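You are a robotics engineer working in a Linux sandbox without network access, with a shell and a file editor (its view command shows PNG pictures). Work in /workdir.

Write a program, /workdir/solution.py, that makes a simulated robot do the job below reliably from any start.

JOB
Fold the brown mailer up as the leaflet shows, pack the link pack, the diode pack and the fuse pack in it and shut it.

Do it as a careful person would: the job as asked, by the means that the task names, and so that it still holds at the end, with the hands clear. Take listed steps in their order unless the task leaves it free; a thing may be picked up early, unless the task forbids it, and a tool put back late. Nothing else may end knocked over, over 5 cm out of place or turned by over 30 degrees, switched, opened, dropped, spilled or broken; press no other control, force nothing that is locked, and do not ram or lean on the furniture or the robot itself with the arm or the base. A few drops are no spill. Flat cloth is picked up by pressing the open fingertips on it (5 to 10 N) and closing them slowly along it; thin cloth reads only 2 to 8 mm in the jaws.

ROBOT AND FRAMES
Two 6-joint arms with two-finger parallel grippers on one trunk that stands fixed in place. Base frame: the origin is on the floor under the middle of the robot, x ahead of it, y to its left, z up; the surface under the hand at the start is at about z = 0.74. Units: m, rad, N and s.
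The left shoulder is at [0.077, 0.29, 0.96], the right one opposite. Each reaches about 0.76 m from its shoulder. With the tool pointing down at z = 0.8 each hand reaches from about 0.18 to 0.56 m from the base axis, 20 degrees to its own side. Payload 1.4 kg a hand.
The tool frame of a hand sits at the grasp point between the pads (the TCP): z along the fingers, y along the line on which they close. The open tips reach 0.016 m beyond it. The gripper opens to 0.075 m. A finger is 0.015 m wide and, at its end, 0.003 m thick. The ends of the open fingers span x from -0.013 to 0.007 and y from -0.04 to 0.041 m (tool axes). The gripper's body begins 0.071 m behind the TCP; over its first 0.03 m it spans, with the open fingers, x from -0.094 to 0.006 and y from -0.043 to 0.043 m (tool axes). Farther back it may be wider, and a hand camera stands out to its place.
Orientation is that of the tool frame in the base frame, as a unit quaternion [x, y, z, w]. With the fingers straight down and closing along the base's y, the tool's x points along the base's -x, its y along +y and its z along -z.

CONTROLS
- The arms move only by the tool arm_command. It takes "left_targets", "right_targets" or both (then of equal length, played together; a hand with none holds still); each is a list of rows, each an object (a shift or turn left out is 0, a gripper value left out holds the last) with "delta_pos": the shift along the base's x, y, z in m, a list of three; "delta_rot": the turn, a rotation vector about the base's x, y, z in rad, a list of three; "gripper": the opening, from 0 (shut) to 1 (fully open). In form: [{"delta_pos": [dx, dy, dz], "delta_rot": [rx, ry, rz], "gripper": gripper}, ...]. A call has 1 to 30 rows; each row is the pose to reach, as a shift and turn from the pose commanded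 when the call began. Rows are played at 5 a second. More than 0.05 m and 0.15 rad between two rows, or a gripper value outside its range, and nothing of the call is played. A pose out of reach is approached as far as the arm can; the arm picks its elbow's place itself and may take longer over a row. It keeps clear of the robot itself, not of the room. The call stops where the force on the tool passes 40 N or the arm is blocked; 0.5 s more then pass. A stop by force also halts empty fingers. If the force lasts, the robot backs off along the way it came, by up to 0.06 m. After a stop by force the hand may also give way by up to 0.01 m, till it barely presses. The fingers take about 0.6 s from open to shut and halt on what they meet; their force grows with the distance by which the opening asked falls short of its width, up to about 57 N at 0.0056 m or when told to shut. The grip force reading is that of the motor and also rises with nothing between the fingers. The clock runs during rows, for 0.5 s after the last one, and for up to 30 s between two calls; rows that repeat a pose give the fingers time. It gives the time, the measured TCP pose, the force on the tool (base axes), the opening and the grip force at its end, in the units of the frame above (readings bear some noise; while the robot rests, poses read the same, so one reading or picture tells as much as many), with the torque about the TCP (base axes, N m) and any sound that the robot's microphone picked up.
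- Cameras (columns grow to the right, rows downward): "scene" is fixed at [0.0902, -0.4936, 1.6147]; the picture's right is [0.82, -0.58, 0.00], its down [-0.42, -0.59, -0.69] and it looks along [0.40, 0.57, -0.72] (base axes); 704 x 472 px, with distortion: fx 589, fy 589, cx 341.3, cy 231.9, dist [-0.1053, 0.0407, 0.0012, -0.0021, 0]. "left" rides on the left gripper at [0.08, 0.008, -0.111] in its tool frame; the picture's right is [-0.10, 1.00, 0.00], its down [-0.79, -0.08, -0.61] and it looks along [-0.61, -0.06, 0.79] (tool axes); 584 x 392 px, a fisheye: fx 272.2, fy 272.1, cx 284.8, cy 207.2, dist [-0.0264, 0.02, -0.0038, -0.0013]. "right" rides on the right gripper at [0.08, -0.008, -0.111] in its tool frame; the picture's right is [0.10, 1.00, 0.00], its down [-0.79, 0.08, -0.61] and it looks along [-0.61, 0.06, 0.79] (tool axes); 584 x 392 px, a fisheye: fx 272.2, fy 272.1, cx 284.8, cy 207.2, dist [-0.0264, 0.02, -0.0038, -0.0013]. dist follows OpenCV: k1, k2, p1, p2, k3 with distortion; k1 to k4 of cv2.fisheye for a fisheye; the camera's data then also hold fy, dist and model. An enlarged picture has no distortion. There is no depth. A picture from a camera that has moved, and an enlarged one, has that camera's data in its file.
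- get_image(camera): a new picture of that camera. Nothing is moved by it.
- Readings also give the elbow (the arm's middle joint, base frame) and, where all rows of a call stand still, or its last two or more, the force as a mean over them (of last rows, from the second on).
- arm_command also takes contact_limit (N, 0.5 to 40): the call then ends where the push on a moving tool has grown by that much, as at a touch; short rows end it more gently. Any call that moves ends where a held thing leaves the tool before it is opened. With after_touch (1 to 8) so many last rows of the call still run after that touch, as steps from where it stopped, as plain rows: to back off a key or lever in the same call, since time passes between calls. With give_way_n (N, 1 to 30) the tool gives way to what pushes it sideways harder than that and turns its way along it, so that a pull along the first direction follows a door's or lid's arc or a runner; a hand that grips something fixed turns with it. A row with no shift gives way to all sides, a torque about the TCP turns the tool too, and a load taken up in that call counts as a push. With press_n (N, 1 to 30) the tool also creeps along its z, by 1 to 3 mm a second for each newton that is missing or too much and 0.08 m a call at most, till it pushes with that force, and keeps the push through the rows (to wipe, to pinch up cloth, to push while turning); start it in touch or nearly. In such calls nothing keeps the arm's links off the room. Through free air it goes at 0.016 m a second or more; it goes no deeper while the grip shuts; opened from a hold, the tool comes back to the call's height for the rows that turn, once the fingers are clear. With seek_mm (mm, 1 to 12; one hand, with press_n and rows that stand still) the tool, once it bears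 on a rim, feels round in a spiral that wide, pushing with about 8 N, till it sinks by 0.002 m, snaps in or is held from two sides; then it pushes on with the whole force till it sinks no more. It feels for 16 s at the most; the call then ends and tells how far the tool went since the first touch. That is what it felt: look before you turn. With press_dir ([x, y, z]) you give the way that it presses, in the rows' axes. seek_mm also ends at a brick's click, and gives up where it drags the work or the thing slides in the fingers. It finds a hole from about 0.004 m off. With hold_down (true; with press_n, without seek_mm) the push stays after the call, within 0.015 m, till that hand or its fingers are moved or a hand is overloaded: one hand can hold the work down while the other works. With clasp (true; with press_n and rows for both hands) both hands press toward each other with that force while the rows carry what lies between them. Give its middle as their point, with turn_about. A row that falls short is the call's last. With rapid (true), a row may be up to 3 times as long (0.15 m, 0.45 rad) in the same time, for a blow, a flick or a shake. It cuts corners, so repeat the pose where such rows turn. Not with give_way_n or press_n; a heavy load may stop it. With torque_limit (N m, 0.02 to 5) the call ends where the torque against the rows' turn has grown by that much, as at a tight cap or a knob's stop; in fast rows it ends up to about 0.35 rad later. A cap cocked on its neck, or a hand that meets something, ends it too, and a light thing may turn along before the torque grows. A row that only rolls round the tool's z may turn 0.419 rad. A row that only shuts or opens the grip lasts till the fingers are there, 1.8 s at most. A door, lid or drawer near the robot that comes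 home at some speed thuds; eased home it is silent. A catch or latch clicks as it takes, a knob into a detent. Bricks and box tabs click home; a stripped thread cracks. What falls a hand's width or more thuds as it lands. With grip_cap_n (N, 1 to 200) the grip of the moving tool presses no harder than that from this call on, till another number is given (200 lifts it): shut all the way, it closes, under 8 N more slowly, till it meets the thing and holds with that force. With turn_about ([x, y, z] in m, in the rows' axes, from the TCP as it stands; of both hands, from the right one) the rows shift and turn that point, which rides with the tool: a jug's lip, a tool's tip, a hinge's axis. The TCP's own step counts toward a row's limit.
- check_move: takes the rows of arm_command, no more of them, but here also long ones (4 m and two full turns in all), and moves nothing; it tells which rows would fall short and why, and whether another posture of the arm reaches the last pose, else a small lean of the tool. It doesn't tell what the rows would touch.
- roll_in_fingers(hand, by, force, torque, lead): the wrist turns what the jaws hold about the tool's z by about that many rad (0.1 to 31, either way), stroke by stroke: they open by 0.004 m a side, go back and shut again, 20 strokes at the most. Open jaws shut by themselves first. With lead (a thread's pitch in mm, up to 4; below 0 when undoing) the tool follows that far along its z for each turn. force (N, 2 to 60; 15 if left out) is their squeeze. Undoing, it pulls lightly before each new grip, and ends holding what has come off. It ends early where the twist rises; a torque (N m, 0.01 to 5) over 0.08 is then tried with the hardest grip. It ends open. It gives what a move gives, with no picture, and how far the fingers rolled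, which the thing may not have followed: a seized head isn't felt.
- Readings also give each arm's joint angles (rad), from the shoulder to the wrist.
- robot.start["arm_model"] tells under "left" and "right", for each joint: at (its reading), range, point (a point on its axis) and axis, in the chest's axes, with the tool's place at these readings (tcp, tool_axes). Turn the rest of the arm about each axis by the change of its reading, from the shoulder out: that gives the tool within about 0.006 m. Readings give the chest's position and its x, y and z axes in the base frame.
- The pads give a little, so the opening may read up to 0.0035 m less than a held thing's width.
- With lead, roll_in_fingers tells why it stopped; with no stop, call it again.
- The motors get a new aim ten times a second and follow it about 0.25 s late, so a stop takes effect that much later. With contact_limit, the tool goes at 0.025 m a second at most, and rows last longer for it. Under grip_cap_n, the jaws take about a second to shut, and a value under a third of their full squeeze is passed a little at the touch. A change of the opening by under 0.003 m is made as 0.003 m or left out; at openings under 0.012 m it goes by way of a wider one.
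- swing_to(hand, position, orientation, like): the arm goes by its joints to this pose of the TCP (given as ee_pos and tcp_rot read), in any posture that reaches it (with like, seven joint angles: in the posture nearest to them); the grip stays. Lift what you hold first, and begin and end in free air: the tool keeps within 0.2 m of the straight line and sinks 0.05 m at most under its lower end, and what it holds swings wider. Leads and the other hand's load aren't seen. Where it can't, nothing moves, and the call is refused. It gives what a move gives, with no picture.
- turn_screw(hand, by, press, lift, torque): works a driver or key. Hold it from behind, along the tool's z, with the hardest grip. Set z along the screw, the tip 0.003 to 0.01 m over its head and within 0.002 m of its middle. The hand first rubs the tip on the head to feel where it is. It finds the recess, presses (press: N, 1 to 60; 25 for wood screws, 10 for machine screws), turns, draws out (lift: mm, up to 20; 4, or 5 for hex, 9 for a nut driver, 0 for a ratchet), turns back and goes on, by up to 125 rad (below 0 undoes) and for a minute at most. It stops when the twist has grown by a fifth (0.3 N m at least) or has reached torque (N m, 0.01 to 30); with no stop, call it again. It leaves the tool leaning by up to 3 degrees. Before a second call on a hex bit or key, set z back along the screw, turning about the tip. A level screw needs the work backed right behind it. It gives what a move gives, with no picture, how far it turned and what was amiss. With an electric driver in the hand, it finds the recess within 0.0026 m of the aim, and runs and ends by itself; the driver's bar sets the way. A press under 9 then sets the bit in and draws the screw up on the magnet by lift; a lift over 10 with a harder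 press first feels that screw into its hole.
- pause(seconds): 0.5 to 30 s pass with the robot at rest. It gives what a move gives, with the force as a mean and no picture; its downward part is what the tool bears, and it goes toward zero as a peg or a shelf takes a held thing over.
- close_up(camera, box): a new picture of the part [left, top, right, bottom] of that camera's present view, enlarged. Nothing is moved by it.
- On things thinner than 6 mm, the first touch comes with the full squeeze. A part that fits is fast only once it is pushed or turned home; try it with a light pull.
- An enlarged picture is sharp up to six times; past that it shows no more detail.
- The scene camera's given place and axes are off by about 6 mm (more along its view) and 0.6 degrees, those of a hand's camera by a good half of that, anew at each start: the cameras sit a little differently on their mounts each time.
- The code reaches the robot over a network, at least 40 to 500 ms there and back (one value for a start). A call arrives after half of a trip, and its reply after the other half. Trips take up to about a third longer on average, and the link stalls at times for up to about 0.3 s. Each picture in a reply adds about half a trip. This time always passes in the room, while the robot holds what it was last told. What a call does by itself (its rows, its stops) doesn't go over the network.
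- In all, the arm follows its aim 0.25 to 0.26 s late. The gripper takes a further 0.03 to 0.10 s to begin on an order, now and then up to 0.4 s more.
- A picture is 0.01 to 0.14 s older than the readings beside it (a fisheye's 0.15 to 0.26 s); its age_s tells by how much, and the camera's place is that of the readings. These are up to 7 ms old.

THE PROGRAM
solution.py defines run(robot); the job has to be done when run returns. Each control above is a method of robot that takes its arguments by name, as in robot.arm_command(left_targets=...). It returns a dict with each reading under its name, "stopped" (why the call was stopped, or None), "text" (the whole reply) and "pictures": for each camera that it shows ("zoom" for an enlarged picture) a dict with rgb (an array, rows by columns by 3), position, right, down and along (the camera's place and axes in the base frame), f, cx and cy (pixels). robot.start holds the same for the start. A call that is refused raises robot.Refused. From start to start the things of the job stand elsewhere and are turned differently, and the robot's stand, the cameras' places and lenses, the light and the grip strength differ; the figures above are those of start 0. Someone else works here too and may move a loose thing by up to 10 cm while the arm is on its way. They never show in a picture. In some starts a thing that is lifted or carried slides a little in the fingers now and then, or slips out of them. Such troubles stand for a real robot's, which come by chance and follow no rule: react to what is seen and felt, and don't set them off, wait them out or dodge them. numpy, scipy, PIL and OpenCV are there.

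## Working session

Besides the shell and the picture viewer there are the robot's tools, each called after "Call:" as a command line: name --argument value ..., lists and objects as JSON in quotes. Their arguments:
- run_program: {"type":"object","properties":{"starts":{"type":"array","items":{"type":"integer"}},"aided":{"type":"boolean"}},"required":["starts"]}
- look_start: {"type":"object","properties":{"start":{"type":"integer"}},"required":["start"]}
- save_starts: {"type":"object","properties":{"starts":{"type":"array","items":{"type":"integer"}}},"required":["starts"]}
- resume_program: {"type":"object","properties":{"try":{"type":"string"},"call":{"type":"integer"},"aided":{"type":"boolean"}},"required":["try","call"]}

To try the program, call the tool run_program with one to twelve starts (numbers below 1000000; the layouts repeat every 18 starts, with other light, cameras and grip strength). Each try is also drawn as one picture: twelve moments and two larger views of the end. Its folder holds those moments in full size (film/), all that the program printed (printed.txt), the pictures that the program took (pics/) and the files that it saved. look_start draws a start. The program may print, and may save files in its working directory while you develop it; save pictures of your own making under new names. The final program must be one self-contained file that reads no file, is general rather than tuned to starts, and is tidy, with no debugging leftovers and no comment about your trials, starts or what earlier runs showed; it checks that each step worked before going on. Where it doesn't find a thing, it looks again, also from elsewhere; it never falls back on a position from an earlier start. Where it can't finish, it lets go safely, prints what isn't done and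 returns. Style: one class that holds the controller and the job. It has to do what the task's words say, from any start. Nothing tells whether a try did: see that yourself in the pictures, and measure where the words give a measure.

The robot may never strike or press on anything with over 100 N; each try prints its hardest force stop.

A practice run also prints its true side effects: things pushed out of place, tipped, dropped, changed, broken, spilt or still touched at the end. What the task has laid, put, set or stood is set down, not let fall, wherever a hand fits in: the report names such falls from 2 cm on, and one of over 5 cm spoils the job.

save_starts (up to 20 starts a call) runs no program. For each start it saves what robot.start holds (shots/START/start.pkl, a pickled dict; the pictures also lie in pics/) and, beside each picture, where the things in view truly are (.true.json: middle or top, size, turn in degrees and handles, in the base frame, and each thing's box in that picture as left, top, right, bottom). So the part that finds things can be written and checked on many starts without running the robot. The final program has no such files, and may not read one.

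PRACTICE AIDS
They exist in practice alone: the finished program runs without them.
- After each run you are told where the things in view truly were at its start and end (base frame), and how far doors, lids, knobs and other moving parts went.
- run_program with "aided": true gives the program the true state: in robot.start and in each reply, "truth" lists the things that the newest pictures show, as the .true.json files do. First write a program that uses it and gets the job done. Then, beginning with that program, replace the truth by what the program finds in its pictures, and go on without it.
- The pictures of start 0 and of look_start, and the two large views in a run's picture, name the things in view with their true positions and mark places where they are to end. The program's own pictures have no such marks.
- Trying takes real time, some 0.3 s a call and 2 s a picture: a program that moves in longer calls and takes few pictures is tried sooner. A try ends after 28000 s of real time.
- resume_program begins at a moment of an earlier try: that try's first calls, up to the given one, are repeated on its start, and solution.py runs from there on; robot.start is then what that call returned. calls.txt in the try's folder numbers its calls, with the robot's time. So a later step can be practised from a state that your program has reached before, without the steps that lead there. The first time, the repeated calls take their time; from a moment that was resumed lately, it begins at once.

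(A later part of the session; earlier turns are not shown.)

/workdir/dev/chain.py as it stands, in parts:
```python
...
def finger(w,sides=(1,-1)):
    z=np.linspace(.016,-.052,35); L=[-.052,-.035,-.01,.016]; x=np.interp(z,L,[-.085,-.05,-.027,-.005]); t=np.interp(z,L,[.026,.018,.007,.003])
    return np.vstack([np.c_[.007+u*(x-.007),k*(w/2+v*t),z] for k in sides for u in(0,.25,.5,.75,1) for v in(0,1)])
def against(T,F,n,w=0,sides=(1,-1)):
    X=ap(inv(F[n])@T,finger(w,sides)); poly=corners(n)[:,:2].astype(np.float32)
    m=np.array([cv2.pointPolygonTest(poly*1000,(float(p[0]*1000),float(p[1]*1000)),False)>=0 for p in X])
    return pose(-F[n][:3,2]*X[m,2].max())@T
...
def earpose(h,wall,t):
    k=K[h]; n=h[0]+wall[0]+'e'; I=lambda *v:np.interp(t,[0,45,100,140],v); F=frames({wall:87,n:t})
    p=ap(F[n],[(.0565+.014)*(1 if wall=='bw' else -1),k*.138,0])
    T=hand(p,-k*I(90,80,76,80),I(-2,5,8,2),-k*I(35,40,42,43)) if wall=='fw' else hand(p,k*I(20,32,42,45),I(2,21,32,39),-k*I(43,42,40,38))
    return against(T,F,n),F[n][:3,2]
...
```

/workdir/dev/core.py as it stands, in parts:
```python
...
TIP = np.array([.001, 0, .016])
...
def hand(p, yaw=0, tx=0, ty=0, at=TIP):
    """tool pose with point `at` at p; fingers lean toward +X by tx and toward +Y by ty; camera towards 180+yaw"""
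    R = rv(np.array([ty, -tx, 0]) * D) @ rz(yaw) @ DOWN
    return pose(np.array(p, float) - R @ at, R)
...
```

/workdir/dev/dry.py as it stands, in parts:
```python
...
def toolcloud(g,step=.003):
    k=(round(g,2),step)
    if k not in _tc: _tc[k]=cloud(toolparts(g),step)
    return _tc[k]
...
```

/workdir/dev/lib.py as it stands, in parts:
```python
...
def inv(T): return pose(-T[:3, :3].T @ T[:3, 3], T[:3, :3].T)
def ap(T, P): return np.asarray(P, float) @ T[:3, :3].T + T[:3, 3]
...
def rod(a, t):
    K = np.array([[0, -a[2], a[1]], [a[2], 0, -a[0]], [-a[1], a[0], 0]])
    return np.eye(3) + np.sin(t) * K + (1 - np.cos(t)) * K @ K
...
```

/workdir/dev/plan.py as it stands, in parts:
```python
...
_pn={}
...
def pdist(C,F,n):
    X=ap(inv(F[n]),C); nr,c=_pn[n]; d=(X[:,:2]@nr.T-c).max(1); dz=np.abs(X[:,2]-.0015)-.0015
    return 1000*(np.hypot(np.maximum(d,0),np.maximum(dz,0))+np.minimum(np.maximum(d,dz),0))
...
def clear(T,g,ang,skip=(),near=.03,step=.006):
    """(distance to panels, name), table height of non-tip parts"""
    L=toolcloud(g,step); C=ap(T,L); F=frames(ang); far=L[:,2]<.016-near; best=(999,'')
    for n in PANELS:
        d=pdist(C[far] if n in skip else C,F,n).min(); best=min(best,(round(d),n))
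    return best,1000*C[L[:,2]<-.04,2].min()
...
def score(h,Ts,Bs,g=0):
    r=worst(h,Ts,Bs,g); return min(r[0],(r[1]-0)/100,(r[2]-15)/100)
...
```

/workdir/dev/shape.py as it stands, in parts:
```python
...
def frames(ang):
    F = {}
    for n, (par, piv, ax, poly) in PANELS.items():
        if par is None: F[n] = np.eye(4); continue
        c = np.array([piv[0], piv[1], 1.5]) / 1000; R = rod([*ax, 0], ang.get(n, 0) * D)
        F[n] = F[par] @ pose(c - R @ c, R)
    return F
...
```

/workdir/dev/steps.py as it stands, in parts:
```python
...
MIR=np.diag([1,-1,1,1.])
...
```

Call:
resume_program --try "039_start0" --call 36 --aided true

```text
start 0: the program ran to its end; ended at 216 s after 44 calls; force stops 0; side effects: mailer lid is still touched; mailer right dust is still touched; picture: runs/040_start0/film.png
truly, at the start (base frame, m): brown mailer middle [0.42, 0.045, 0.741], turned -96.0 degrees; link pack middle [0.505, -0.244, 0.748], turned 4.0 degrees; brown mailer inside top [0.424, 0.045, 0.743], turned -96.0 degrees; diode pack middle [0.607, -0.185, 0.748], turned 57.0 degrees; fuse pack middle [0.552, 0.317, 0.748], turned -154.0 degrees; brown mailer left front ear middle [0.346, 0.178, 0.741], turned to -0.0 degrees (shut 90.0, open 0.0); brown mailer front wall middle [0.332, 0.054, 0.741], turned to 0.0 degrees (shut 90.0, open 0.0); brown mailer left outer wall middle [0.434, 0.181, 0.741], turned to -0.0 degrees (shut 90.0, open 0.0); brown mailer left wall top middle [0.438, 0.216, 0.741], turned to 0.0 degrees (shut 90.0, open 0.0); brown mailer left inner wall middle [0.441, 0.251, 0.741], turned to 0.0 degrees (shut 90.0, open 0.0); brown mailer right front ear middle [0.321, -0.07, 0.741], turned to -0.0 degrees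 (shut 90.0, open 0.0); two-stud strip middle [0.36, -0.405, 0.745], turned -5.0 degrees; brown mailer left back ear middle [0.52, 0.161, 0.741], turned to 0.0 degrees (shut 90.0, open 0.0); brown mailer back wall middle [0.509, 0.036, 0.741], turned to -0.0 degrees (shut 90.0, open 0.0); brown mailer right outer wall middle [0.407, -0.09, 0.741], turned to -0.0 degrees (shut 90.0, open 0.0); three-stud strip middle [0.4, -0.35, 0.745], turned 1.0 degrees
truly, at the end (base frame, m): brown mailer middle [0.401, 0.048, 0.742], turned -92.0 degrees; link pack middle [0.505, -0.244, 0.748], turned 4.0 degrees; brown mailer inside top [0.405, 0.048, 0.743], turned -92.0 degrees; diode pack middle [0.607, -0.18, 0.748], turned 57.0 degrees; fuse pack middle [0.552, 0.317, 0.748], turned -154.0 degrees; brown mailer right lid wing middle [0.476, -0.071, 0.858], turned to 1.9 degrees (shut 90.0, open 0.0); brown mailer right back ear middle [0.441, -0.062, 0.779], turned to 70.5 degrees (shut 90.0, open 0.0); brown mailer left front ear middle [0.349, 0.175, 0.773], turned to 1.3 degrees (shut 90.0, open 0.0); brown mailer left inner wall middle [0.409, 0.253, 0.754], turned to 20.9 degrees (shut 90.0, open 0.0); brown mailer lid middle [0.481, 0.045, 0.858], turned to 15.7 degrees (shut 90.0, open 0.0); brown mailer left wall top middle [0.407, 0.22, 0.742], turned to 1.1 degrees (shut 90.0, open 0.0); brown mailer left outer wall middle [0.406, 0.184, 0.742], turned to -0.4 degrees (shut 90.0, open 0.0); brown mailer left back ear middle [0.449, 0.155, 0.779], turned to 69.2 degrees (shut 90.0, open 0.0); brown mailer back wall middle [0.468, 0.046, 0.773], turned to 71.3 degrees (shut 90.0, open 0.0); brown mailer tuck flap middle [0.486, 0.045, 0.942], turned to 0.0 degrees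 (shut 90.0, open 0.0); brown mailer left lid wing middle [0.486, 0.161, 0.859], turned to -1.0 degrees (shut 90.0, open 0.0)
truly, parts that move: brown mailer left front ear turns from 90 (shut) to 0 (open) degrees: -0 at the start, -28.4 to 4.8 on the way, 1.3 at the end; brown mailer front wall turns from 90 (shut) to 0 (open) degrees: 0 at the start, 0 to 147.3 on the way, 113.2 at the end; brown mailer left outer wall turns from 90 (shut) to 0 (open) degrees: -0 at the start, -0.5 to 0.7 on the way, -0.4 at the end; brown mailer left wall top turns from 90 (shut) to 0 (open) degrees: 0 at the start, -0.3 to 1.2 on the way, 1.1 at the end; brown mailer left inner wall turns from 90 (shut) to 0 (open) degrees: 0 at the start, 0 to 49.7 on the way, 20.9 at the end; brown mailer right front ear turns from 90 (shut) to 0 (open) degrees: -0 at the start, -28.4 to 3.6 on the way, 1.1 at the end; brown mailer left back ear turns from 90 (shut) to 0 (open) degrees: 0 at the start, 0 to 124 on the way, 69.2 at the end; brown mailer back wall turns from 90 (shut) to 0 (open) degrees: -0 at the start, -0.1 to 80.4 on the way, 71.3 at the end
 bw=7 lid=12 rlw=22
#45 hold l tip=[-15. -1.2 3. ] e=[-7. -1.2 0. ] F=[2. -0.2 -16.6] w=0.0,43.8 box=[-1 5],1,t0 lfe=-13 fw=87 low=1 rfe=-13 lbe=1 bw=22 lid=4 rlw=23
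grip at 174.5992615289801 118.27566401826624
#46 a82 r tip=[72. -117.2 120.3] e=[2.2 0.8 1.4] F=[-3.1 -1.9 -4.2] w=1.9,56.8 box=[1 0],0,t0 lfe=-13 fw=87 low=1 rfe=-13 lbe=1 bw=77 lid=6 rwt=-1 rlw=7
#48 a86 r tip=[64.2 -116.9 120.6] e=[1.3 1.4 1.1] F=[-3.6 -2.3 -4.9] w=1.9,57.3 box=[1 0],0,t0 lfe=-13 lwt=1 liw=21 llw=1 lid=7 rwt=-1 riw=20 rlw=4
#51 lid l tip=[65.2 82.4 103.7] e=[1.3 -0.6 -3.1] F=[-0. -0. 0.3] w=2.2,57.0 box=[-2 -1],0,t0 low=1 lbe=1 bw=80 lid=7 rwt=-1 riw=20 rlw=5
#53 swap l tip=[66.4 83.2 102. ] e=[2.5 0.2 -4.8] F=[-0.2 0.5 -6.9] w=2.2,56.2 r tip=[66.3 -220.4 130.6] e=[9. -3.9 -6.6] F=[-2.3 -0.8 1.5] w=37.1,0.1 box=[-2 -1],0,t0 lfe=-13 low=1 lwt=1 lbe=1 bw=79 lid=8 riw=20 rlw=6
#57 ear r tip=[22.3 -75.8 8.2] e=[-7.8 -2.6 -8.7] F=[2.2 1.8 0.2] w=0.0,43.5 box=[-3 0],0,t0 fw=87 rfe=-13 lbe=1 bw=77 lid=9 rwt=-1 riw=20 rbe=126 rlw=6
#58 rest r tip=[31.9 -181.3 79.8] e=[7.7 -1.3 2.5] F=[-1.7 -0.9 0.6] w=0.0,43.0 box=[-2 0],1,t0 rfe=-13 lbe=1 bw=76 llw=-1 lid=11 rwt=-1 riw=20 rbe=71 rlw=6
#62 ear r tip=[-54.7 -83.9 6.5] e=[-26.3 -9.3 -10.4] F=[1.1 1.2 0.1] w=0.0,43.0 box=[5 6],1,t0 fw=114 rfe=4 lbe=1 bw=77 llw=-1 lid=10 rwt=1 riw=20 rbe=71
#63 rest r tip=[-16. -180.9 80.9] e=[8. -1.2 3.7] F=[-1. -0.6 1. ] w=0.0,43.0 box=[7 4],2,t0 rfe=1 lbe=1 bw=78 llw=-2 lid=9 rwt=1 riw=20 rbe=71 rlw=6
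#67 lid r tip=[66.3 -81. 105.4] e=[2.4 2. -1.3] F=[0. 0. 0.] w=2.2,57.2 box=[-1 1],-1,t0 lwt=1 bw=78 llw=-1 lid=9 rwt=1 rbe=70 rlw=2
#69 swap l tip=[77.1 165.7 158.8] e=[6.7 3.4 -0.8] F=[-1.4 0.4 0.7] w=37.4,0.0 r tip=[66.9 -82.8 100.4] e=[3.1 0.2 -6.4] F=[-0.1 -0.1 -9.4] w=2.2,57.2 box=[-3 0],0,t0 rfe=1 bw=76 llw=-1 lid=11 rwt=1 riw=20 rbe=70 rlw=3
#73 ear l tip=[21.9 73.5 8.2] e=[-8.1 0.3 -8.7] F=[1.3 -0.5 0.9] w=0.0,40.9 box=[0 0],0,t0 lfe=-13 fw=88 lwt=1 liw=21 lbe=124 bw=74 llw=-1 lid=13 rbe=70 rlw=4
#74 rest l tip=[29.8 182.8 79.3] e=[5.7 2.7 2.1] F=[-1.5 0.4 0.3] w=0.0,41.1 box=[2 1],-1,t0 lfe=-13 lwt=1 liw=21 lbe=69 bw=73 llw=-1 lid=14 rbe=70 rlw=3
#78 ear l tip=[-53.6 77.8 10.7] e=[-25.3 3.2 -6.3] F=[0.9 -0.8 0.4] w=0.0,41.3 box=[4 -1],-1,t0 lfe=5 fw=113 lwt=1 liw=21 lbe=69 bw=72 lid=15 rbe=70 rlw=3
#79 rest l tip=[-19. 178.8 79.9] e=[5. -1. 2.7] F=[-1.4 1.1 2.2] w=0.0,41.2 box=[5 0],-2,t0 lfe=1 lwt=1 liw=21 lbe=69 bw=71 llw=-1 lid=16 rbe=70 rlw=2
CHECK FAILED {'fw': 70, 'lfe': 60, 'lbe': 60}
```

```bash
cd /workdir && cat runs/040_start0/printed.txt | head -20; ls runs/040_start0 runs/040_start0/film; grep -n "def earpose" -A14 dev/steps.py; cat dev/plan.py; cat dev/dry.py
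```

```text
#39 grip l tip=[-58.4 60.2 43.1] e=[-1.9 0.2 -2.9] F=[0. 0. 0.] w=2.6,57.2 box=[1 0],0,t0 lfe=-13 fw=90 lwt=1 liw=21 rfe=-13 lbe=1
#40 lifted l tip=[-45.4 61.4 143.1] e=[1.6 1.4 -2.8] F=[-0.2 -0. 0.9] w=2.6,56.7 box=[3 -1],0,t18 lfe=-13 fw=83 lwt=1 liw=21 lbe=1 bw=1 rwt=-1
#41 fork r tip=[170. -113.2 31.7] e=[-6. 0.8 -2.3] F=[0.4 0.2 -0.3] w=60.2,0.1 box=[2 0],0,t18 lfe=-13 fw=83 lwt=1 liw=21 lbe=1 bw=1 lid=1
#43 grip l tip=[-59.8 62.8 43.5] e=[-3.3 2.8 -2.5] F=[0.4 -0.7 -1.5] w=2.6,56.9 r tip=[162.1 -109.8 63.5] e=[0.4 -1.2 0.9] F=[-0.4 0.1 0.1] w=2.2,57.2 box=[-1 3],1,t8 lfe=-13 fw=99 lwt=1 liw=21 lbe=1 bw=7 lid=12 rlw=22
#45 hold l tip=[-15. -1.2 3. ] e=[-7. -1.2 0. ] F=[2. -0.2 -16.6] w=0.0,43.8 box=[-1 5],1,t0 lfe=-13 fw=87 low=1 rfe=-13 lbe=1 bw=22 lid=4 rlw=23
grip at 174.5992615289801 118.27566401826624
#46 a82 r tip=[72. -117.2 120.3] e=[2.2 0.8 1.4] F=[-3.1 -1.9 -4.2] w=1.9,56.8 box=[1 0],0,t0 lfe=-13 fw=87 low=1 rfe=-13 lbe=1 bw=77 lid=6 rwt=-1 rlw=7
#48 a86 r tip=[64.2 -116.9 120.6] e=[1.3 1.4 1.1] F=[-3.6 -2.3 -4.9] w=1.9,57.3 box=[1 0],0,t0 lfe=-13 lwt=1 liw=21 llw=1 lid=7 rwt=-1 riw=20 rlw=4
#51 lid l tip=[65.2 82.4 103.7] e=[1.3 -0.6 -3.1] F=[-0. -0. 0.3] w=2.2,57.0 box=[-2 -1],0,t0 low=1 lbe=1 bw=80 lid=7 rwt=-1 riw=20 rlw=5
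#53 swap l tip=[66.4 83.2 102. ] e=[2.5 0.2 -4.8] F=[-0.2 0.5 -6.9] w=2.2,56.2 r tip=[66.3 -220.4 130.6] e=[9. -3.9 -6.6] F=[-2.3 -0.8 1.5] w=37.1,0.1 box=[-2 -1],0,t0 lfe=-13 low=1 lwt=1 lbe=1 bw=79 lid=8 riw=20 rlw=6
#57 ear r tip=[22.3 -75.8 8.2] e=[-7.8 -2.6 -8.7] F=[2.2 1.8 0.2] w=0.0,43.5 box=[-3 0],0,t0 fw=87 rfe=-13 lbe=1 bw=77 lid=9 rwt=-1 riw=20 rbe=126 rlw=6
#58 rest r tip=[31.9 -181.3 79.8] e=[7.7 -1.3 2.5] F=[-1.7 -0.9 0.6] w=0.0,43.0 box=[-2 0],1,t0 rfe=-13 lbe=1 bw=76 llw=-1 lid=11 rwt=-1 riw=20 rbe=71 rlw=6
#62 ear r tip=[-54.7 -83.9 6.5] e=[-26.3 -9.3 -10.4] F=[1.1 1.2 0.1] w=0.0,43.0 box=[5 6],1,t0 fw=114 rfe=4 lbe=1 bw=77 llw=-1 lid=10 rwt=1 riw=20 rbe=71
#63 rest r tip=[-16. -180.9 80.9] e=[8. -1.2 3.7] F=[-1. -0.6 1. ] w=0.0,43.0 box=[7 4],2,t0 rfe=1 lbe=1 bw=78 llw=-2 lid=9 rwt=1 riw=20 rbe=71 rlw=6
#67 lid r tip=[66.3 -81. 105.4] e=[2.4 2. -1.3] F=[0. 0. 0.] w=2.2,57.2 box=[-1 1],-1,t0 lwt=1 bw=78 llw=-1 lid=9 rwt=1 rbe=70 rlw=2
#69 swap l tip=[77.1 165.7 158.8] e=[6.7 3.4 -0.8] F=[-1.4 0.4 0.7] w=37.4,0.0 r tip=[66.9 -82.8 100.4] e=[3.1 0.2 -6.4] F=[-0.1 -0.1 -9.4] w=2.2,57.2 box=[-3 0],0,t0 rfe=1 bw=76 llw=-1 lid=11 rwt=1 riw=20 rbe=70 rlw=3
#73 ear l tip=[21.9 73.5 8.2] e=[-8.1 0.3 -8.7] F=[1.3 -0.5 0.9] w=0.0,40.9 box=[0 0],0,t0 lfe=-13 fw=88 lwt=1 liw=21 lbe=124 bw=74 llw=-1 lid=13 rbe=70 rlw=4
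#74 rest l tip=[29.8 182.8 79.3] e=[5.7 2.7 2.1] F=[-1.5 0.4 0.3] w=0.0,41.1 box=[2 1],-1,t0 lfe=-13 lwt=1 liw=21 lbe=69 bw=73 llw=-1 lid=14 rbe=70 rlw=3
#78 ear l tip=[-53.6 77.8 10.7] e=[-25.3 3.2 -6.3] F=[0.9 -0.8 0.4] w=0.0,41.3 box=[4 -1],-1,t0 lfe=5 fw=113 lwt=1 liw=21 lbe=69 bw=72 lid=15 rbe=70 rlw=3
#79 rest l tip=[-19. 178.8 79.9] e=[5. -1. 2.7] F=[-1.4 1.1 2.2] w=0.0,41.2 box=[5 0],-2,t0 lfe=1 lwt=1 liw=21 lbe=69 bw=71 llw=-1 lid=16 rbe=70 rlw=2
runs/040_start0:
calls.txt
ears.pkl
ears.png
ears2.pkl
ears2.png
film
film.png
pics
printed.txt
solution.py
states.pkl
text.txt

runs/040_start0/film:
00_0s.png
01_18s.png
02_30s.png
03_50s.png
04_62s.png
05_79s.png
06_102s.png
07_122s.png
08_137s.png
09_163s.png
10_183s.png
11_216s.png
79:def earpose(h,wall,t):
80-    k=1 if h=='left' else -1; n=h[0]+wall[0]+'e'; I=lambda *v:np.interp(t,[0,45,100,160],v); F=frames({wall:I(90,90,90,78 if wall=='fw' else 83),n:t})
81-    p=ap(F[n],[(.0565+.016)*(1 if wall=='bw' else -1),k*.138,0])
82-    if wall=='fw': T=hand(p,-k*90,I(12,10,3,0),-k*I(28,40,45,38))
83-    else: T=hand(p,-k*I(0,15,85,90),I(0,12,22,29),-k*I(43,45,40,30))
84-    return against(T,F,n),F[n][:3,2]
85-def floorhold(s,h,F=14):
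86-    k=1 if h=='left' else -1; H=ground(hand([-.004,k*.072,.003],0,26,-k*15))
87-    s.travel(**{h:(up(H,.11),0)}); s.move(**{h:up(H,.05)},step=.03,hold=0)
88-    s.move(**{h:[(up(H,.009),0),(up(H,.004),0),(H,0,[0,0,-2]),(H,0,[0,0,-F])]},step=.015,hold=0,grip_cap_n=20); s.tell('hold',[h])
89-def ear(s,h,wall,top=168,first=()):
90-    P=lambda t:earpose(h,wall,t)[0]; f=lambda t:earpose(h,wall,t)[1]*(.5+.009*t); k=1 if h=='left' else -1
91-    S=P(-32); S=[up(S,.075),S] if wall=='fw' else [pose([-.02,k*.05,.04])@S,pose([0,k*.04,.01])@S,S]
92-    s.travel(**{h:list(first)+[(S[0],0)]}); s.move(**{h:S[1:]},step=.025,hold=0)
93-    s.move(**{h:[(P(t),0,f(t)) for t in np.linspace(-10,top,10)]},step=.008,turn=.12,hold=10); s.tell('ear',[h])
--
137:def earpose(h,wall,t):
138-    k=1 if h=='left' else -1; n=h[0]+wall[0]+'e'; I=lambda *v:np.interp(t,[0,45,100,140],v); F=frames({wall:88,n:t})
139-    p=ap(F[n],[(.0565+.014)*(1 if wall=='bw' else -1),k*.138,0])
140-    if wall=='fw': T=hand(p,-k*I(90,85,78,75),I(3,8,2,-6),-k*I(30,38,40,38))
141-    else: T=hand(p,k*I(20,32,42,45),I(2,21,32,40),-k*I(43,42,40,38))
142-    return against(T,F,n),F[n][:3,2]
143-def floorhold(s,h,F=14):
144-    k=1 if h=='left' else -1; H=ground(hand([-.002,k*.05,.003],-k*90,6,-k*22))
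145-    s.travel(**{h:(up(H,.11),0)}); s.move(**{h:up(H,.05)},step=.03,hold=0)
146-    s.move(**{h:[(up(H,.009),0),(up(H,.004),0),(H,0,[0,0,-2]),(H,0,[0,0,-F])]},step=.015,hold=0,grip_cap_n=20); s.tell('hold',[h])
147-def unhold(s,h,more=()):
148-    T=inv(s.B)@s.aim[h]; s.move(**{h:[(T,None,[0,0,0]),up(T,.09)]+list(more)},step=.03,turn=.13,hold=0)
149-def ear(s,h,wall,top=140,first=()):
150-    P=lambda t:earpose(h,wall,t)[0]; f=lambda t:earpose(h,wall,t)[1]*(.4+.007*t); k=1 if h=='left' else -1; n=h[0]+wall[0]+'e'
151-    S=P(-32); S=[pose([.0,k*.02,.055])@S,S] if wall=='fw' else [pose([-.02,k*.05,.04])@S,pose([0,k*.04,.01])@S,S]
src=open('/workdir/dev/dry.py').read(); exec(src[:src.index("if __name__")])
import itertools
_pn={}
for n in PANELS:
    poly=corners(n)[:,:2]; e=np.roll(poly,-1,0)-poly; nr=np.c_[e[:,1],-e[:,0]]/np.linalg.norm(e,axis=1)[:,None]
    nr*=np.sign(((poly-poly.mean(0))*nr).sum(1))[:,None]; _pn[n]=(nr,(poly*nr).sum(1))
def pdist(C,F,n):
    X=ap(inv(F[n]),C); nr,c=_pn[n]; d=(X[:,:2]@nr.T-c).max(1); dz=np.abs(X[:,2]-.0015)-.0015
    return 1000*(np.hypot(np.maximum(d,0),np.maximum(dz,0))+np.minimum(np.maximum(d,dz),0))
def BOX(x,y,yaw=0): return pose([x,y,.74],rz(yaw))
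def reach(h,T,B,g=0):
    """joint margin (rad), deck margin (mm), arm-to-table (mm), q"""
    q,e=ik(h,B@T); m=min(-e,2.75-q[2]+.1); c=np.vstack(armparts(h,q,g)[:-2])
    return m,1000*np.maximum(c[:,0]-.165,c[:,2]-.875).min(),1000*(c[-68:,2].min()-.74),q
def clear(T,g,ang,skip=(),near=.03,step=.006):
    """(distance to panels, name), table height of non-tip parts"""
    L=toolcloud(g,step); C=ap(T,L); F=frames(ang); far=L[:,2]<.016-near; best=(999,'')
    for n in PANELS:
        d=pdist(C[far] if n in skip else C,F,n).min(); best=min(best,(round(d),n))
    return best,1000*C[L[:,2]<-.04,2].min()
def face(F,x,y,ang,flip):
    """grip on a panel at flat point x,y (mm), fingers pointing along flat direction ang (deg); tip at that point"""
    z=np.array([np.cos(ang*D),np.sin(ang*D),0]); yy=np.array([0,0,flip]); R=np.c_[np.cross(yy,z),yy,z]
    return F@pose(np.array([x,y,1.5])/1000-R@TIP,R)
def worst(h,Ts,Bs,g=0):
    r=np.array([reach(h,T,BOX(*B),g)[:3] for T in Ts for B in Bs]); return r.min(0)
def summary(h,Ts,Bs,g=0):
    out=[]
    for B in Bs:
        r=np.array([reach(h,T,BOX(*B),g)[:3] for T in Ts]); out.append(f"{r[:,0].min():5.2f}"+('d%d'%r[:,1].min() if r[:,1].min()<8 else '')+('t%d'%r[:,2].min() if r[:,2].min()<25 else ''))
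    return ' '.join(f'{o:9s}' for o in out)
def score(h,Ts,Bs,g=0):
    r=worst(h,Ts,Bs,g); return min(r[0],(r[1]-0)/100,(r[2]-15)/100)
def pinch(P,axis,rho,yaw,tx,ty,w,side):
    T=hand(P,yaw,tx,ty,at=np.array([.001,side*w/2,.016])); R=rod(axis,rho*D); return pose(P-R@P,R)@T
def through(T,g,ang,names,side=-1,near=.012,m=.006,step=.006):
    """clearance (mm) of the tool from the outer (side=-1) face of panels; negative = pokes through"""
    L=toolcloud(g,step); C=ap(T,L[L[:,2]<.016-near]); F=frames(ang); best=(99,'')
    for n in names:
        X=ap(inv(F[n]),C); nr,c=_pn[n]; d=(X[:,:2]@nr.T-c).max(1)<m
        if d.any(): best=min(best,(round(1000*((side*(X[d,2]-.0015)).min()-.0015)),n))
    return best
exec(open('/workdir/dev/steps.py').read())
def armclear(h,T,B,g,ang,skip=('floor',),near=.02):
    q,e=ik(h,B@T); L=toolcloud(g,.004); C=np.vstack([ap(T,L[L[:,2]<.016-near]),ap(inv(B),cloud(armparts(h,q,g)[-5:-2],.008))]); F=frames(ang)
    return min((round(pdist(C,F,n).min()),n) for n in PANELS if n not in skip)
def armgap(TL,TR,B,gl=0,gr=0): return round(1000*gap(ik('left',B@TL)[0],ik('right',B@TR)[0],gl,gr))
"""offline helpers: fake robot, clearance, viewer"""
import sys,json,os
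exec(open('/workdir/dev/lib.py').read()); exec(open('/workdir/dev/core.py').read()); exec(open('/workdir/dev/shape.py').read())
from scipy.spatial import ConvexHull
def boxpts(x0,x1,y0,y1,z0,z1): return np.array([(x,y,z) for x in(x0,x1) for y in(y0,y1) for z in(z0,z1)])
def cyl(a,b,r):
    a=np.array(a,float);b=np.array(b,float);d=(b-a)/np.linalg.norm(b-a);u=np.cross(d,[.3,.5,.81]);u/=np.linalg.norm(u);v=np.cross(d,u)
    c=np.array([r*(np.cos(t)*u+np.sin(t)*v) for t in np.arange(10)*np.pi/5]); return np.vstack([a+c,b+c])
def toolparts(g):
    w=.0375*g; out=[]
    for sg in(1,-1):
        lv=[(.016,-.005,.003),(-.01,-.027,.007),(-.035,-.05,.018),(-.052,-.085,.026),(-.066,-.094,.026)]
        for a,b in zip(lv,lv[1:]):
            out.append(np.array([(x,sg*(w+y),z) for z,x0,t in(a,b) for x in(x0,.007) for y in(0,t)]))
    out+=[boxpts(-.094,.007,-.043,.043,-.087,-.066),boxpts(-.091,-.072,-.015,.015,-.107,-.087),cyl([-.044,0,-.087],[-.044,0,-.2],.0285),cyl([-.02,0,-.121],[.08,0,-.121],.005),boxpts(.073,.101,-.016,.016,-.135,-.107)]
    return out
def armparts(h,q,g):
    T,P,A=fk(h,q,True); sg=1 if h=='left' else -1; o=A[4]*sg
    up=rod(A[2],-np.arctan2(.06,.245)*-1)@(P[3]-P[2]); up/=np.linalg.norm(up)
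    return [ap(T,p) for p in toolparts(g)]+[cyl(P[4]-.008*o,P[4]+.057*o,.034),cyl(P[3]-.035*A[3],P[3]+.035*A[3],.035),cyl(P[3],P[3]-.25*up,.033),cyl(P[2]-.04*A[2],P[2]+.04*A[2],.04),cyl(P[1],P[2],.035)]
def cloud(parts,step=.008):
    out=[]
    for p in parts:
        for tri in p[ConvexHull(p).simplices]:
            n=int(max(np.linalg.norm(tri-np.roll(tri,1,0),axis=1))/step)+1
            w=np.array([(i,j,n-i-j) for i in range(n+1) for j in range(n+1-i)])/n; out.append(w@tri)
    out=np.vstack(out); return out[np.unique(np.round(out/(step*.6)).astype(int),axis=0,return_index=True)[1]]
from scipy.spatial import cKDTree
_tc={}
def toolcloud(g,step=.003):
    k=(round(g,2),step)
    if k not in _tc: _tc[k]=cloud(toolparts(g),step)
    return _tc[k]
def armcloud(h,q,g):
    parts=armparts(h,q,g)[-5:]; c=[]
    for p in parts:
        for t in np.linspace(0,1,max(2,int(np.linalg.norm(p[0]-p[10])/.02))): c.append(p[:10]*(1-t)+p[10:]*t)
        c.append([p[:10].mean(0),p[10:].mean(0)])
    return np.vstack([ap(fk(h,q),toolcloud(g,.012))]+c)
def gap(ql,qr,gl=0,gr=0): return cKDTree(armcloud('left',ql,gl)).query(armcloud('right',qr,gr))[0].min()
def paneldist(T,g,ang):
    """distance tool(T in box frame) to each panel surface, mm"""
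    C=ap(T,toolcloud(g)); F=frames(ang); out={}
    for n in PANELS:
        X=ap(inv(F[n]),C); poly=corners(n)[:,:2]; e=np.roll(poly,-1,0)-poly; nr=np.c_[e[:,1],-e[:,0]]/np.linalg.norm(e,axis=1)[:,None]
        nr*=np.sign(((poly-poly.mean(0))*nr).sum(1))[:,None]
        d=(X[:,:2]@nr.T-(poly*nr).sum(1)).max(1); dz=np.abs(X[:,2]-.0015)-.0015
        out[n]=1000*(np.hypot(np.maximum(d,0),np.maximum(dz,0))+np.minimum(np.maximum(d,dz),0)).min()
    return out
_pn={}
for n in PANELS:
    poly=corners(n)[:,:2]; e=np.roll(poly,-1,0)-poly; nr=np.c_[e[:,1],-e[:,0]]/np.linalg.norm(e,axis=1)[:,None]
    nr*=np.sign(((poly-poly.mean(0))*nr).sum(1))[:,None]; _pn[n]=(nr,(poly*nr).sum(1))
def pdist(C,F,n):
    X=ap(inv(F[n]),C); nr,c=_pn[n]; d=(X[:,:2]@nr.T-c).max(1); dz=np.abs(X[:,2]-.0015)-.0015
    return 1000*(np.hypot(np.maximum(d,0),np.maximum(dz,0))+np.minimum(np.maximum(d,dz),0))
def render(B,ang,arms,views=((180,25),(-90,15),(180,89)),size=420,half=.2,ctr=(0,0,.08),label=''):
    solids=[]
    F=frames(ang)
    for n in PANELS: solids.append((ap(F[n],np.vstack([corners(n,0),corners(n,3)])),(200,150,90)))
    for h,(q,g) in arms.items():
        for p in armparts(h,q,g)[:-2]: solids.append((ap(inv(B),p),(90,110,200) if h=='left' else (200,90,90)))
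    ims=[]
    for az,el in views:
        d=-np.array([np.cos(el*D)*np.cos(az*D),np.cos(el*D)*np.sin(az*D),np.sin(el*D)]); r=np.cross(d,[0,0,1]);r/=np.linalg.norm(r);dn=np.cross(d,r)
        im=np.full((size,size,3),235,np.uint8); zb=np.full((size,size),9.); k=size/2/half
        for p,col in solids:
            H=ConvexHull(p); X=(p-ctr)@np.c_[r,dn,d]; uv=X[:,:2]*k+size/2
            for sim,eq in zip(H.simplices,H.equations):
                c=eq[:3]@d
                if c>-1e-3: continue
                t=uv[sim]; x0,y0=np.clip(np.floor(t.min(0)).astype(int),0,size); x1,y1=np.clip(np.ceil(t.max(0)).astype(int)+1,0,size)
                if x1<=x0 or y1<=y0: continue
                m=np.zeros((y1-y0,x1-x0),np.uint8); cv2.fillConvexPoly(m,np.round((t-[x0,y0])*16).astype(np.int32),1,shift=4)
                yy,xx=np.mgrid[y0:y1,x0:x1]; z=np.clip(X[sim[0],2]-((xx-t[0,0])*(eq[:3]@r)+(yy-t[0,1])*(eq[:3]@dn))/k/c,X[sim,2].min(),X[sim,2].max())
                w=(m>0)&(z<zb[y0:y1,x0:x1]); zb[y0:y1,x0:x1][w]=z[w]; im[y0:y1,x0:x1][w]=np.array(col)*(.7+.3*(eq[:3]@[-.5,.3,.81]))
        e=(np.abs(cv2.Laplacian(zb,cv2.CV_64F))>.004); im[e]=im[e]//2
        cv2.putText(im,label,(4,14),0,.45,(0,0,0)); ims.append(im)
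    return np.hstack(ims)
class Refused(Exception): pass
class Fake:
    Refused=Refused
    def __init__(s,n,truth=None):
        s.start=pickle.load(open(f'/workdir/shots/{n}/start.pkl','rb')); T={}
        for c in['scene','left','right']:
            for t in json.load(open(f'/workdir/shots/{n}/pics/000_{c}.true.json'))['things']: T[t['name']]=t
        s.truth=list(T.values()); s.start['truth']=s.truth; s.q={h:np.delete(s.start[h+'_joint angles'],2) for h in HANDS}; s.c={h:fk(h,s.q[h]) for h in HANDS}; s.qc=dict(s.q); s.g={h:1 for h in HANDS}; s.t=0; s.warned=-9
    def reply(s):
        r=dict(stopped=None,text='',t=round(s.t,1),truth=s.truth,pictures={})
        for h in HANDS:
            T=fk(h,s.q[h]); r.update({h+'_ee_pos':T[:3,3].tolist(),h+'_tcp_rot':Rot.from_matrix(T[:3,:3]).as_quat().tolist(),h+'_joint angles':np.insert(s.q[h],2,0).tolist(),h+'_grip_width':s.g[h]*.075,h+'_contact_force':[0,0,0],h+'_wrist_torque':[0,0,0],h+'_finger_force':0})
        return r
    def goto(s,h,T):
        s.qc[h],e=ik(h,T,s.qc[h]); s.q[h]=np.clip(s.q[h],s.qc[h]+BIAS-DEAD,s.qc[h]+BIAS+DEAD)
        if e>-.02: print('  !! unreachable',h,s.qc[h])
        c=np.vstack(armparts(h,s.qc[h],s.g[h])[:-2]); d=np.maximum(c[:,0]-.16,c[:,2]-.87).min()
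        if d<.005 and s.t-s.warned>2: s.warned=s.t; print(f'  !! deck {h} {d*1000:.0f} t={s.t:.1f}')
    def check(s):
        g=gap(s.q['left'],s.q['right'],s.g['left'],s.g['right'])
        if g<.02: print(f'  !! arm gap {g*1000:.0f} t={s.t:.1f}')
    def watch(s,c,aims):
        N=len(next(iter(aims.values()))); worst=(9,0)
        for i in sorted({*range(N-1,-1,-3)}):
            a={h:aims[h][i] if h in aims else (c.qa[h],c.grip[h]) for h in HANDS}; worst=min(worst,(gap(a['left'][0],a['right'][0],a['left'][1],a['right'][1]),i))
            for h in aims:
                z=np.vstack(armparts(h,*a[h])[4:-2])[8*4:,2].min()-.74
                if a[h][0][2]>2.7: print(f'  !! elbow {h} {a[h][0][2]:.2f} call {c.n+1} row {i}')
                if z<.012: print(f'  !! table {h} {z*1000:.0f} call {c.n+1} row {i}')
        ang=getattr(c,'ang',None)
        if ang is not None:
            F=frames(ang)
            for h in aims:
                d={}
                for i in range(N-1,-1,-2):
                    q,g=aims[h][i]; T=fk(h,q); L=toolcloud(g,.006); P=armparts(h,q,g)[-5:-2]
                    C=ap(inv(c.B),np.vstack([ap(T,L[L[:,2]<-.016]),cloud(P,.015)]))
                    for n in PANELS:
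                        if n not in getattr(c,'held',()): d[n]=min(d.get(n,(99,0)),(round(pdist(C,F,n).min()),i))
                d={n:v for n,v in d.items() if v[0]<7}
                if d: print(f'  .. near {h} call {c.n+1} /{N}',d)
        if worst[0]<.033: print(f'  !! aimed gap {worst[0]*1000:.0f} call {c.n+1} row {worst[1]}/{N}')
    def swing_to(s,hand,position,orientation,like=None):
        s.c[hand]=pose(position,Rot.from_quat(orientation).as_matrix()); s.qc[hand]=np.delete(like,2); s.goto(hand,s.c[hand]); s.t+=2; s.check(); return s.reply()
    def arm_command(s,left_targets=None,right_targets=None,**kw):
        rows={h:x for h,x in zip(HANDS,(left_targets,right_targets)) if x}; c0=dict(s.c); N=len(next(iter(rows.values())))
        for i in range(N):
            for h in rows:
                r=rows[h][i]; T=pose(c0[h][:3,3]+r['delta_pos'],rv(r['delta_rot'])@c0[h][:3,:3])
                assert np.linalg.norm(T[:3,3]-s.c[h][:3,3])<=.05 and np.linalg.norm(log(T[:3,:3]@s.c[h][:3,:3].T))<=.15
                s.c[h]=T; s.goto(h,T); s.g[h]=r.get('gripper',s.g[h])
            s.t+=.2
            if i%4==3 or i==N-1: s.check()
        s.t+=.8; return s.reply()
    def pause(s,seconds): s.t+=seconds; return s.reply()
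    def get_image(s,camera): r=s.reply(); r['pictures']={camera:s.start['pictures'][camera]}; return r
    def close_up(s,camera,box): r=s.reply(); r['pictures']={'zoom':s.start['pictures'][camera]}; return r
if __name__=='__main__':
    os.makedirs('/tmp/dry',exist_ok=True); os.chdir('/tmp/dry')
    ns={}; exec(open('/workdir/solution.py').read(),ns); f=Fake(int(sys.argv[1]))
    if len(sys.argv)<3: ns['Core'].tell=lambda *a,**k:None
    st=ns.get('STATE')
    if st: f.q={h:np.delete(st['r'][h+'_joint angles'],2) for h in HANDS}; f.qc=dict(st['qc']); f.c=dict(st['cmd']); f.g=dict(st['grip']); f.truth=list(st['truth'].values()); f.start=dict(f.reply(),pictures=f.start['pictures'])
    ns['run'](f); print('dry ok, t=',round(f.t))
```

View /workdir/runs/040_start0/film.png

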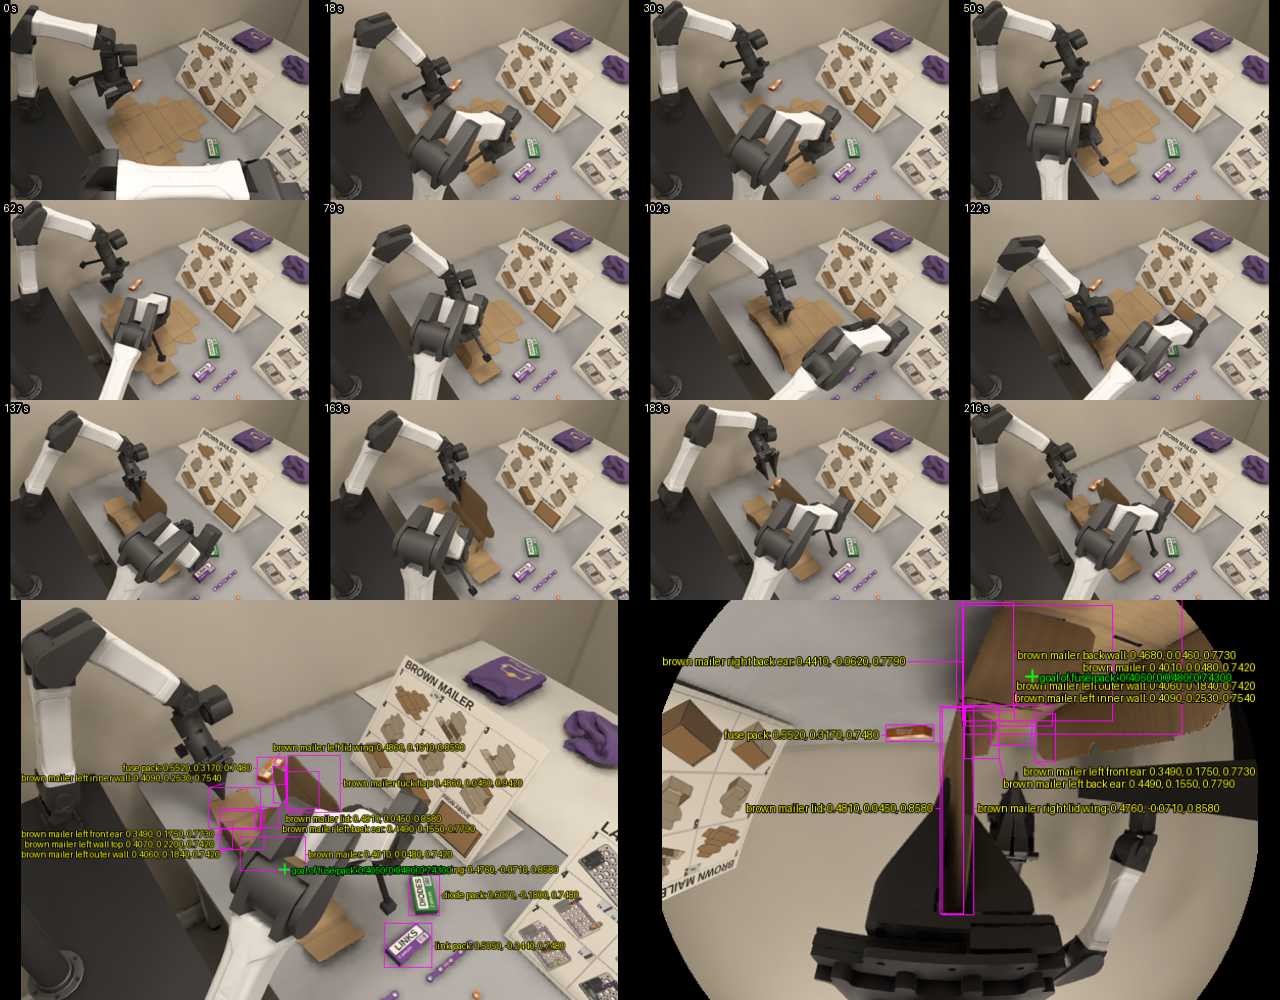

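```bash
cd /workdir && sed -i 's#exec(open(./workdir/dev/steps.py.).read())#exec(open("/workdir/dev/chain.py").read())#' dev/plan.py && cat > /tmp/o1.py <<'E'
exec(open('/workdir/dev/plan.py').read())
def contact(T,F,n):
    C=ap(T,finger(0)); X=ap(inv(F[n]),C); nr,c=_pn[n]; m=(X[:,:2]@nr.T-c).max(1)<.002
    X=X[m]; C=C[m]; hi=C[:,2]>ap(T,TIP)[2]+.012
    # slope margin: min over high points of (gap / height)
    if not hi.any(): return 45
    top=X[~hi,2].max(); return np.degrees(np.arctan2(top-X[hi,2],C[hi,2]-ap(T,TIP)[2])).min()
for t in(-30,-10,0,20,45,70,100,140):
    T,_=earpose('right','fw',t); print(t,round(contact(T,frames({'fw':87,'rfe':t}),'rfe')),end=' | ')
    T,_=earpose('right','bw',t); print(round(contact(T,frames({'bw':87,'rbe':t}),'rbe')))
Bs=[(.36,.03),(.36,.08),(.40,.03),(.40,.08)]
for t in(-30,0,45,100,140):
    ang={'fw':87,'rfe':t,'lfe':t,'bw':86,'rbe':70,'lbe':70,'riw':21,'liw':21}; F=frames(ang); out=[]
    for yaw in(45,60,75,90,105):
      for tx in range(-10,36,5):
        for ty in range(0,50,6):
            T=against(hand(ap(F['rfe'],[-.0705,-.138,0]),yaw,tx,ty),F,'rfe'); c=contact(T,F,'rfe')
            if c<8: continue
            sc=min(score('right',[T],Bs),score('left',[MIR@T@MIR],Bs))
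            if sc<.03: continue
            cl=clear(T,0,ang,skip=('rfe','floor','row','rwt'),near=.012)[0]
            out.append((round(min(sc,(c-5)/50,(cl[0]+1)/40),2),yaw,tx,ty,round(c),round(sc,2),cl))
    print(t); [print('  ',o) for o in sorted(out)[::-1][:5]]
E
time python3 /tmp/o1.py
```

```text
-30 -26 | -18
-10 -14 | -2
0 -12 | 4
20 -10 | 4
45 -5 | 10
70 -1 | 22
100 0 | 33
140 1 | 35
-30
   (np.float64(0.04), 105, 25, 0, 9, np.float64(0.04), (3, 'rfe'))
0
   (np.float64(0.07), 105, 25, 0, 8, np.float64(0.07), (3, 'rfe'))
   (np.float64(0.04), 90, 30, 0, 11, np.float64(0.04), (4, 'rfe'))
45
   (np.float64(0.08), 105, 15, 48, 9, np.float64(0.08), (5, 'rfe'))
100
   (np.float64(0.07), 45, 15, 48, 9, np.float64(0.07), (6, 'rfe'))
   (0.05, 45, 10, 48, 10, np.float64(0.13), (1, 'rlw'))
   (0.0, 45, 5, 48, 10, np.float64(0.19), (-1, 'rlw'))
   (0.0, 45, 0, 48, 11, np.float64(0.24), (-1, 'rlw'))
   (0.0, 45, -5, 48, 12, np.float64(0.28), (-1, 'rbe'))
140
   (np.float64(0.14), 60, 0, 48, 13, np.float64(0.14), (5, 'rfe'))
   (np.float64(0.1), 60, 5, 48, 10, np.float64(0.11), (4, 'rfe'))
   (np.float64(0.09), 45, 10, 48, 9, np.float64(0.13), (3, 'rfe'))
   (np.float64(0.08), 60, 0, 42, 9, np.float64(0.3), (4, 'rfe'))
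   (0.05, 45, 5, 48, 13, np.float64(0.18), (1, 'rlw'))
real	0m6.235s
user	0m6.211s
sys	0m0.127s
```

```bash
cd /workdir && cat > /tmp/o1.py <<'E'
exec(open('/workdir/dev/plan.py').read())
FG=finger(0)
def height(T,F,n,err=4):
    out=0; d=F[n][:3,1]; p=ap(T,TIP); nr,c=_pn[n]
    for e in(-err,err):
        R=rod(d,e*D); C=(ap(T,FG)-p)@R.T+p; X=ap(inv(F[n]),C); m=(X[:,:2]@nr.T-c).max(1)<.001
        i=X[m,2].argmax(); out=max(out,C[m][i,2]/abs(X[m][i,1]-np.sign(X[m][i,1])*.1))
    return out
Bs=[(.36,.03),(.36,.08),(.40,.03),(.40,.08)]
for t in(-30,0,25,50,90,140):
    ang={'fw':86,'rfe':t,'lfe':t,'bw':86,'rbe':70,'lbe':70,'riw':21,'liw':21}; F=frames(ang); out=[]
    print(t,'old',round(height(earpose('right','fw',t)[0],F,'rfe'),2))
    for yaw in range(30,160,15):
      for tx in range(-10,36,5):
        for ty in range(-6,56,6):
            T=against(hand(ap(F['rfe'],[-.0685,-.140,0]),yaw,tx,ty),F,'rfe'); c=height(T,F,'rfe')
            if c>(.5 if 0<=t<=50 else 1.1): continue
            sc=min(score('right',[T],Bs),score('left',[MIR@T@MIR],Bs))
            if sc<.03: continue
            cl=clear(T,0,ang,skip=('floor','row','rwt'),near=.0)[0] if 0 else min((round(pdist(ap(T,toolcloud(0,.006)),F,n).min()),n) for n in('fw','rlw','lid','riw','rbe','bw'))
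            out.append((round(float(min(sc,(cl[0]+1)/60)),2),yaw,tx,ty,round(float(c),2),round(float(sc),2),cl))
    [print('  ',o) for o in sorted(out)[::-1][:7]]
E
time python3 /tmp/o1.py
```

```text
-30 old 1.12
   (0.32, 90, -10, 30, 0.92, 0.32, (19, 'fw'))
   (0.28, 105, -10, 30, 1.04, 0.28, (25, 'fw'))
   (0.28, 90, -5, 24, 0.98, 0.28, (18, 'fw'))
   (0.27, 90, -5, 30, 0.87, 0.27, (19, 'fw'))
   (0.27, 90, -10, 24, 1.05, 0.36, (15, 'fw'))
   (0.26, 105, -10, 36, 0.92, 0.26, (28, 'fw'))
   (0.26, 90, -5, 36, 1.07, 0.26, (20, 'fw'))
0 old 2.16
   (0.13, 105, 25, -6, 0.35, 0.13, (12, 'fw'))
   (0.11, 90, 30, -6, 0.42, 0.11, (8, 'fw'))
   (0.09, 120, 25, -6, 0.37, 0.09, (18, 'fw'))
   (0.08, 105, 30, -6, 0.36, 0.08, (17, 'fw'))
   (0.08, 90, 25, 0, 0.32, 0.1, (4, 'fw'))
   (0.07, 90, 25, -6, 0.41, 0.17, (3, 'fw'))
   (0.07, 75, 35, -6, 0.44, 0.07, (3, 'fw'))
25 old 1.49
   (0.14, 120, 10, 24, 0.31, 0.14, (11, 'fw'))
   (0.13, 120, 10, 30, 0.3, 0.13, (17, 'fw'))
   (0.09, 120, 30, -6, 0.39, 0.09, (5, 'fw'))
   (0.08, 120, 15, 18, 0.33, 0.08, (8, 'fw'))
   (0.07, 120, 25, 0, 0.37, 0.07, (4, 'fw'))
   (0.07, 120, 10, 36, 0.29, 0.07, (23, 'fw'))
   (0.05, 120, 15, 24, 0.32, 0.05, (13, 'fw'))
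50 old 1.22
   (0.06, 60, 25, 42, 0.48, 0.06, (27, 'fw'))
90 old 1.74
   (0.23, 30, 25, 24, 1.09, 0.23, (13, 'fw'))
   (0.2, 105, -10, 6, 1.09, 0.53, (11, 'rbe'))
   (0.2, 30, 25, 36, 0.49, 0.2, (12, 'rbe'))
   (0.18, 45, 15, 30, 1.09, 0.38, (10, 'rlw'))
   (0.18, 45, 15, 24, 1.09, 0.4, (10, 'rlw'))
   (0.18, 30, 25, 18, 1.09, 0.26, (10, 'fw'))
   (0.18, 30, 20, 24, 1.02, 0.33, (10, 'rbe'))
140 old 1.37
   (0.45, 90, -5, 6, 0.95, 0.47, (26, 'fw'))
   (0.42, 90, -5, 12, 1.04, 0.59, (24, 'fw'))
   (0.42, 90, -10, 12, 0.75, 0.48, (24, 'lid'))
   (0.4, 90, 0, 6, 1.02, 0.58, (23, 'fw'))
   (0.4, 90, 0, 0, 0.93, 0.45, (23, 'fw'))
   (0.38, 105, -5, 12, 1.06, 0.63, (22, 'fw'))
   (0.38, 105, -5, 6, 0.98, 0.53, (22, 'fw'))
real	0m22.042s
user	0m22.187s
sys	0m0.036s
```

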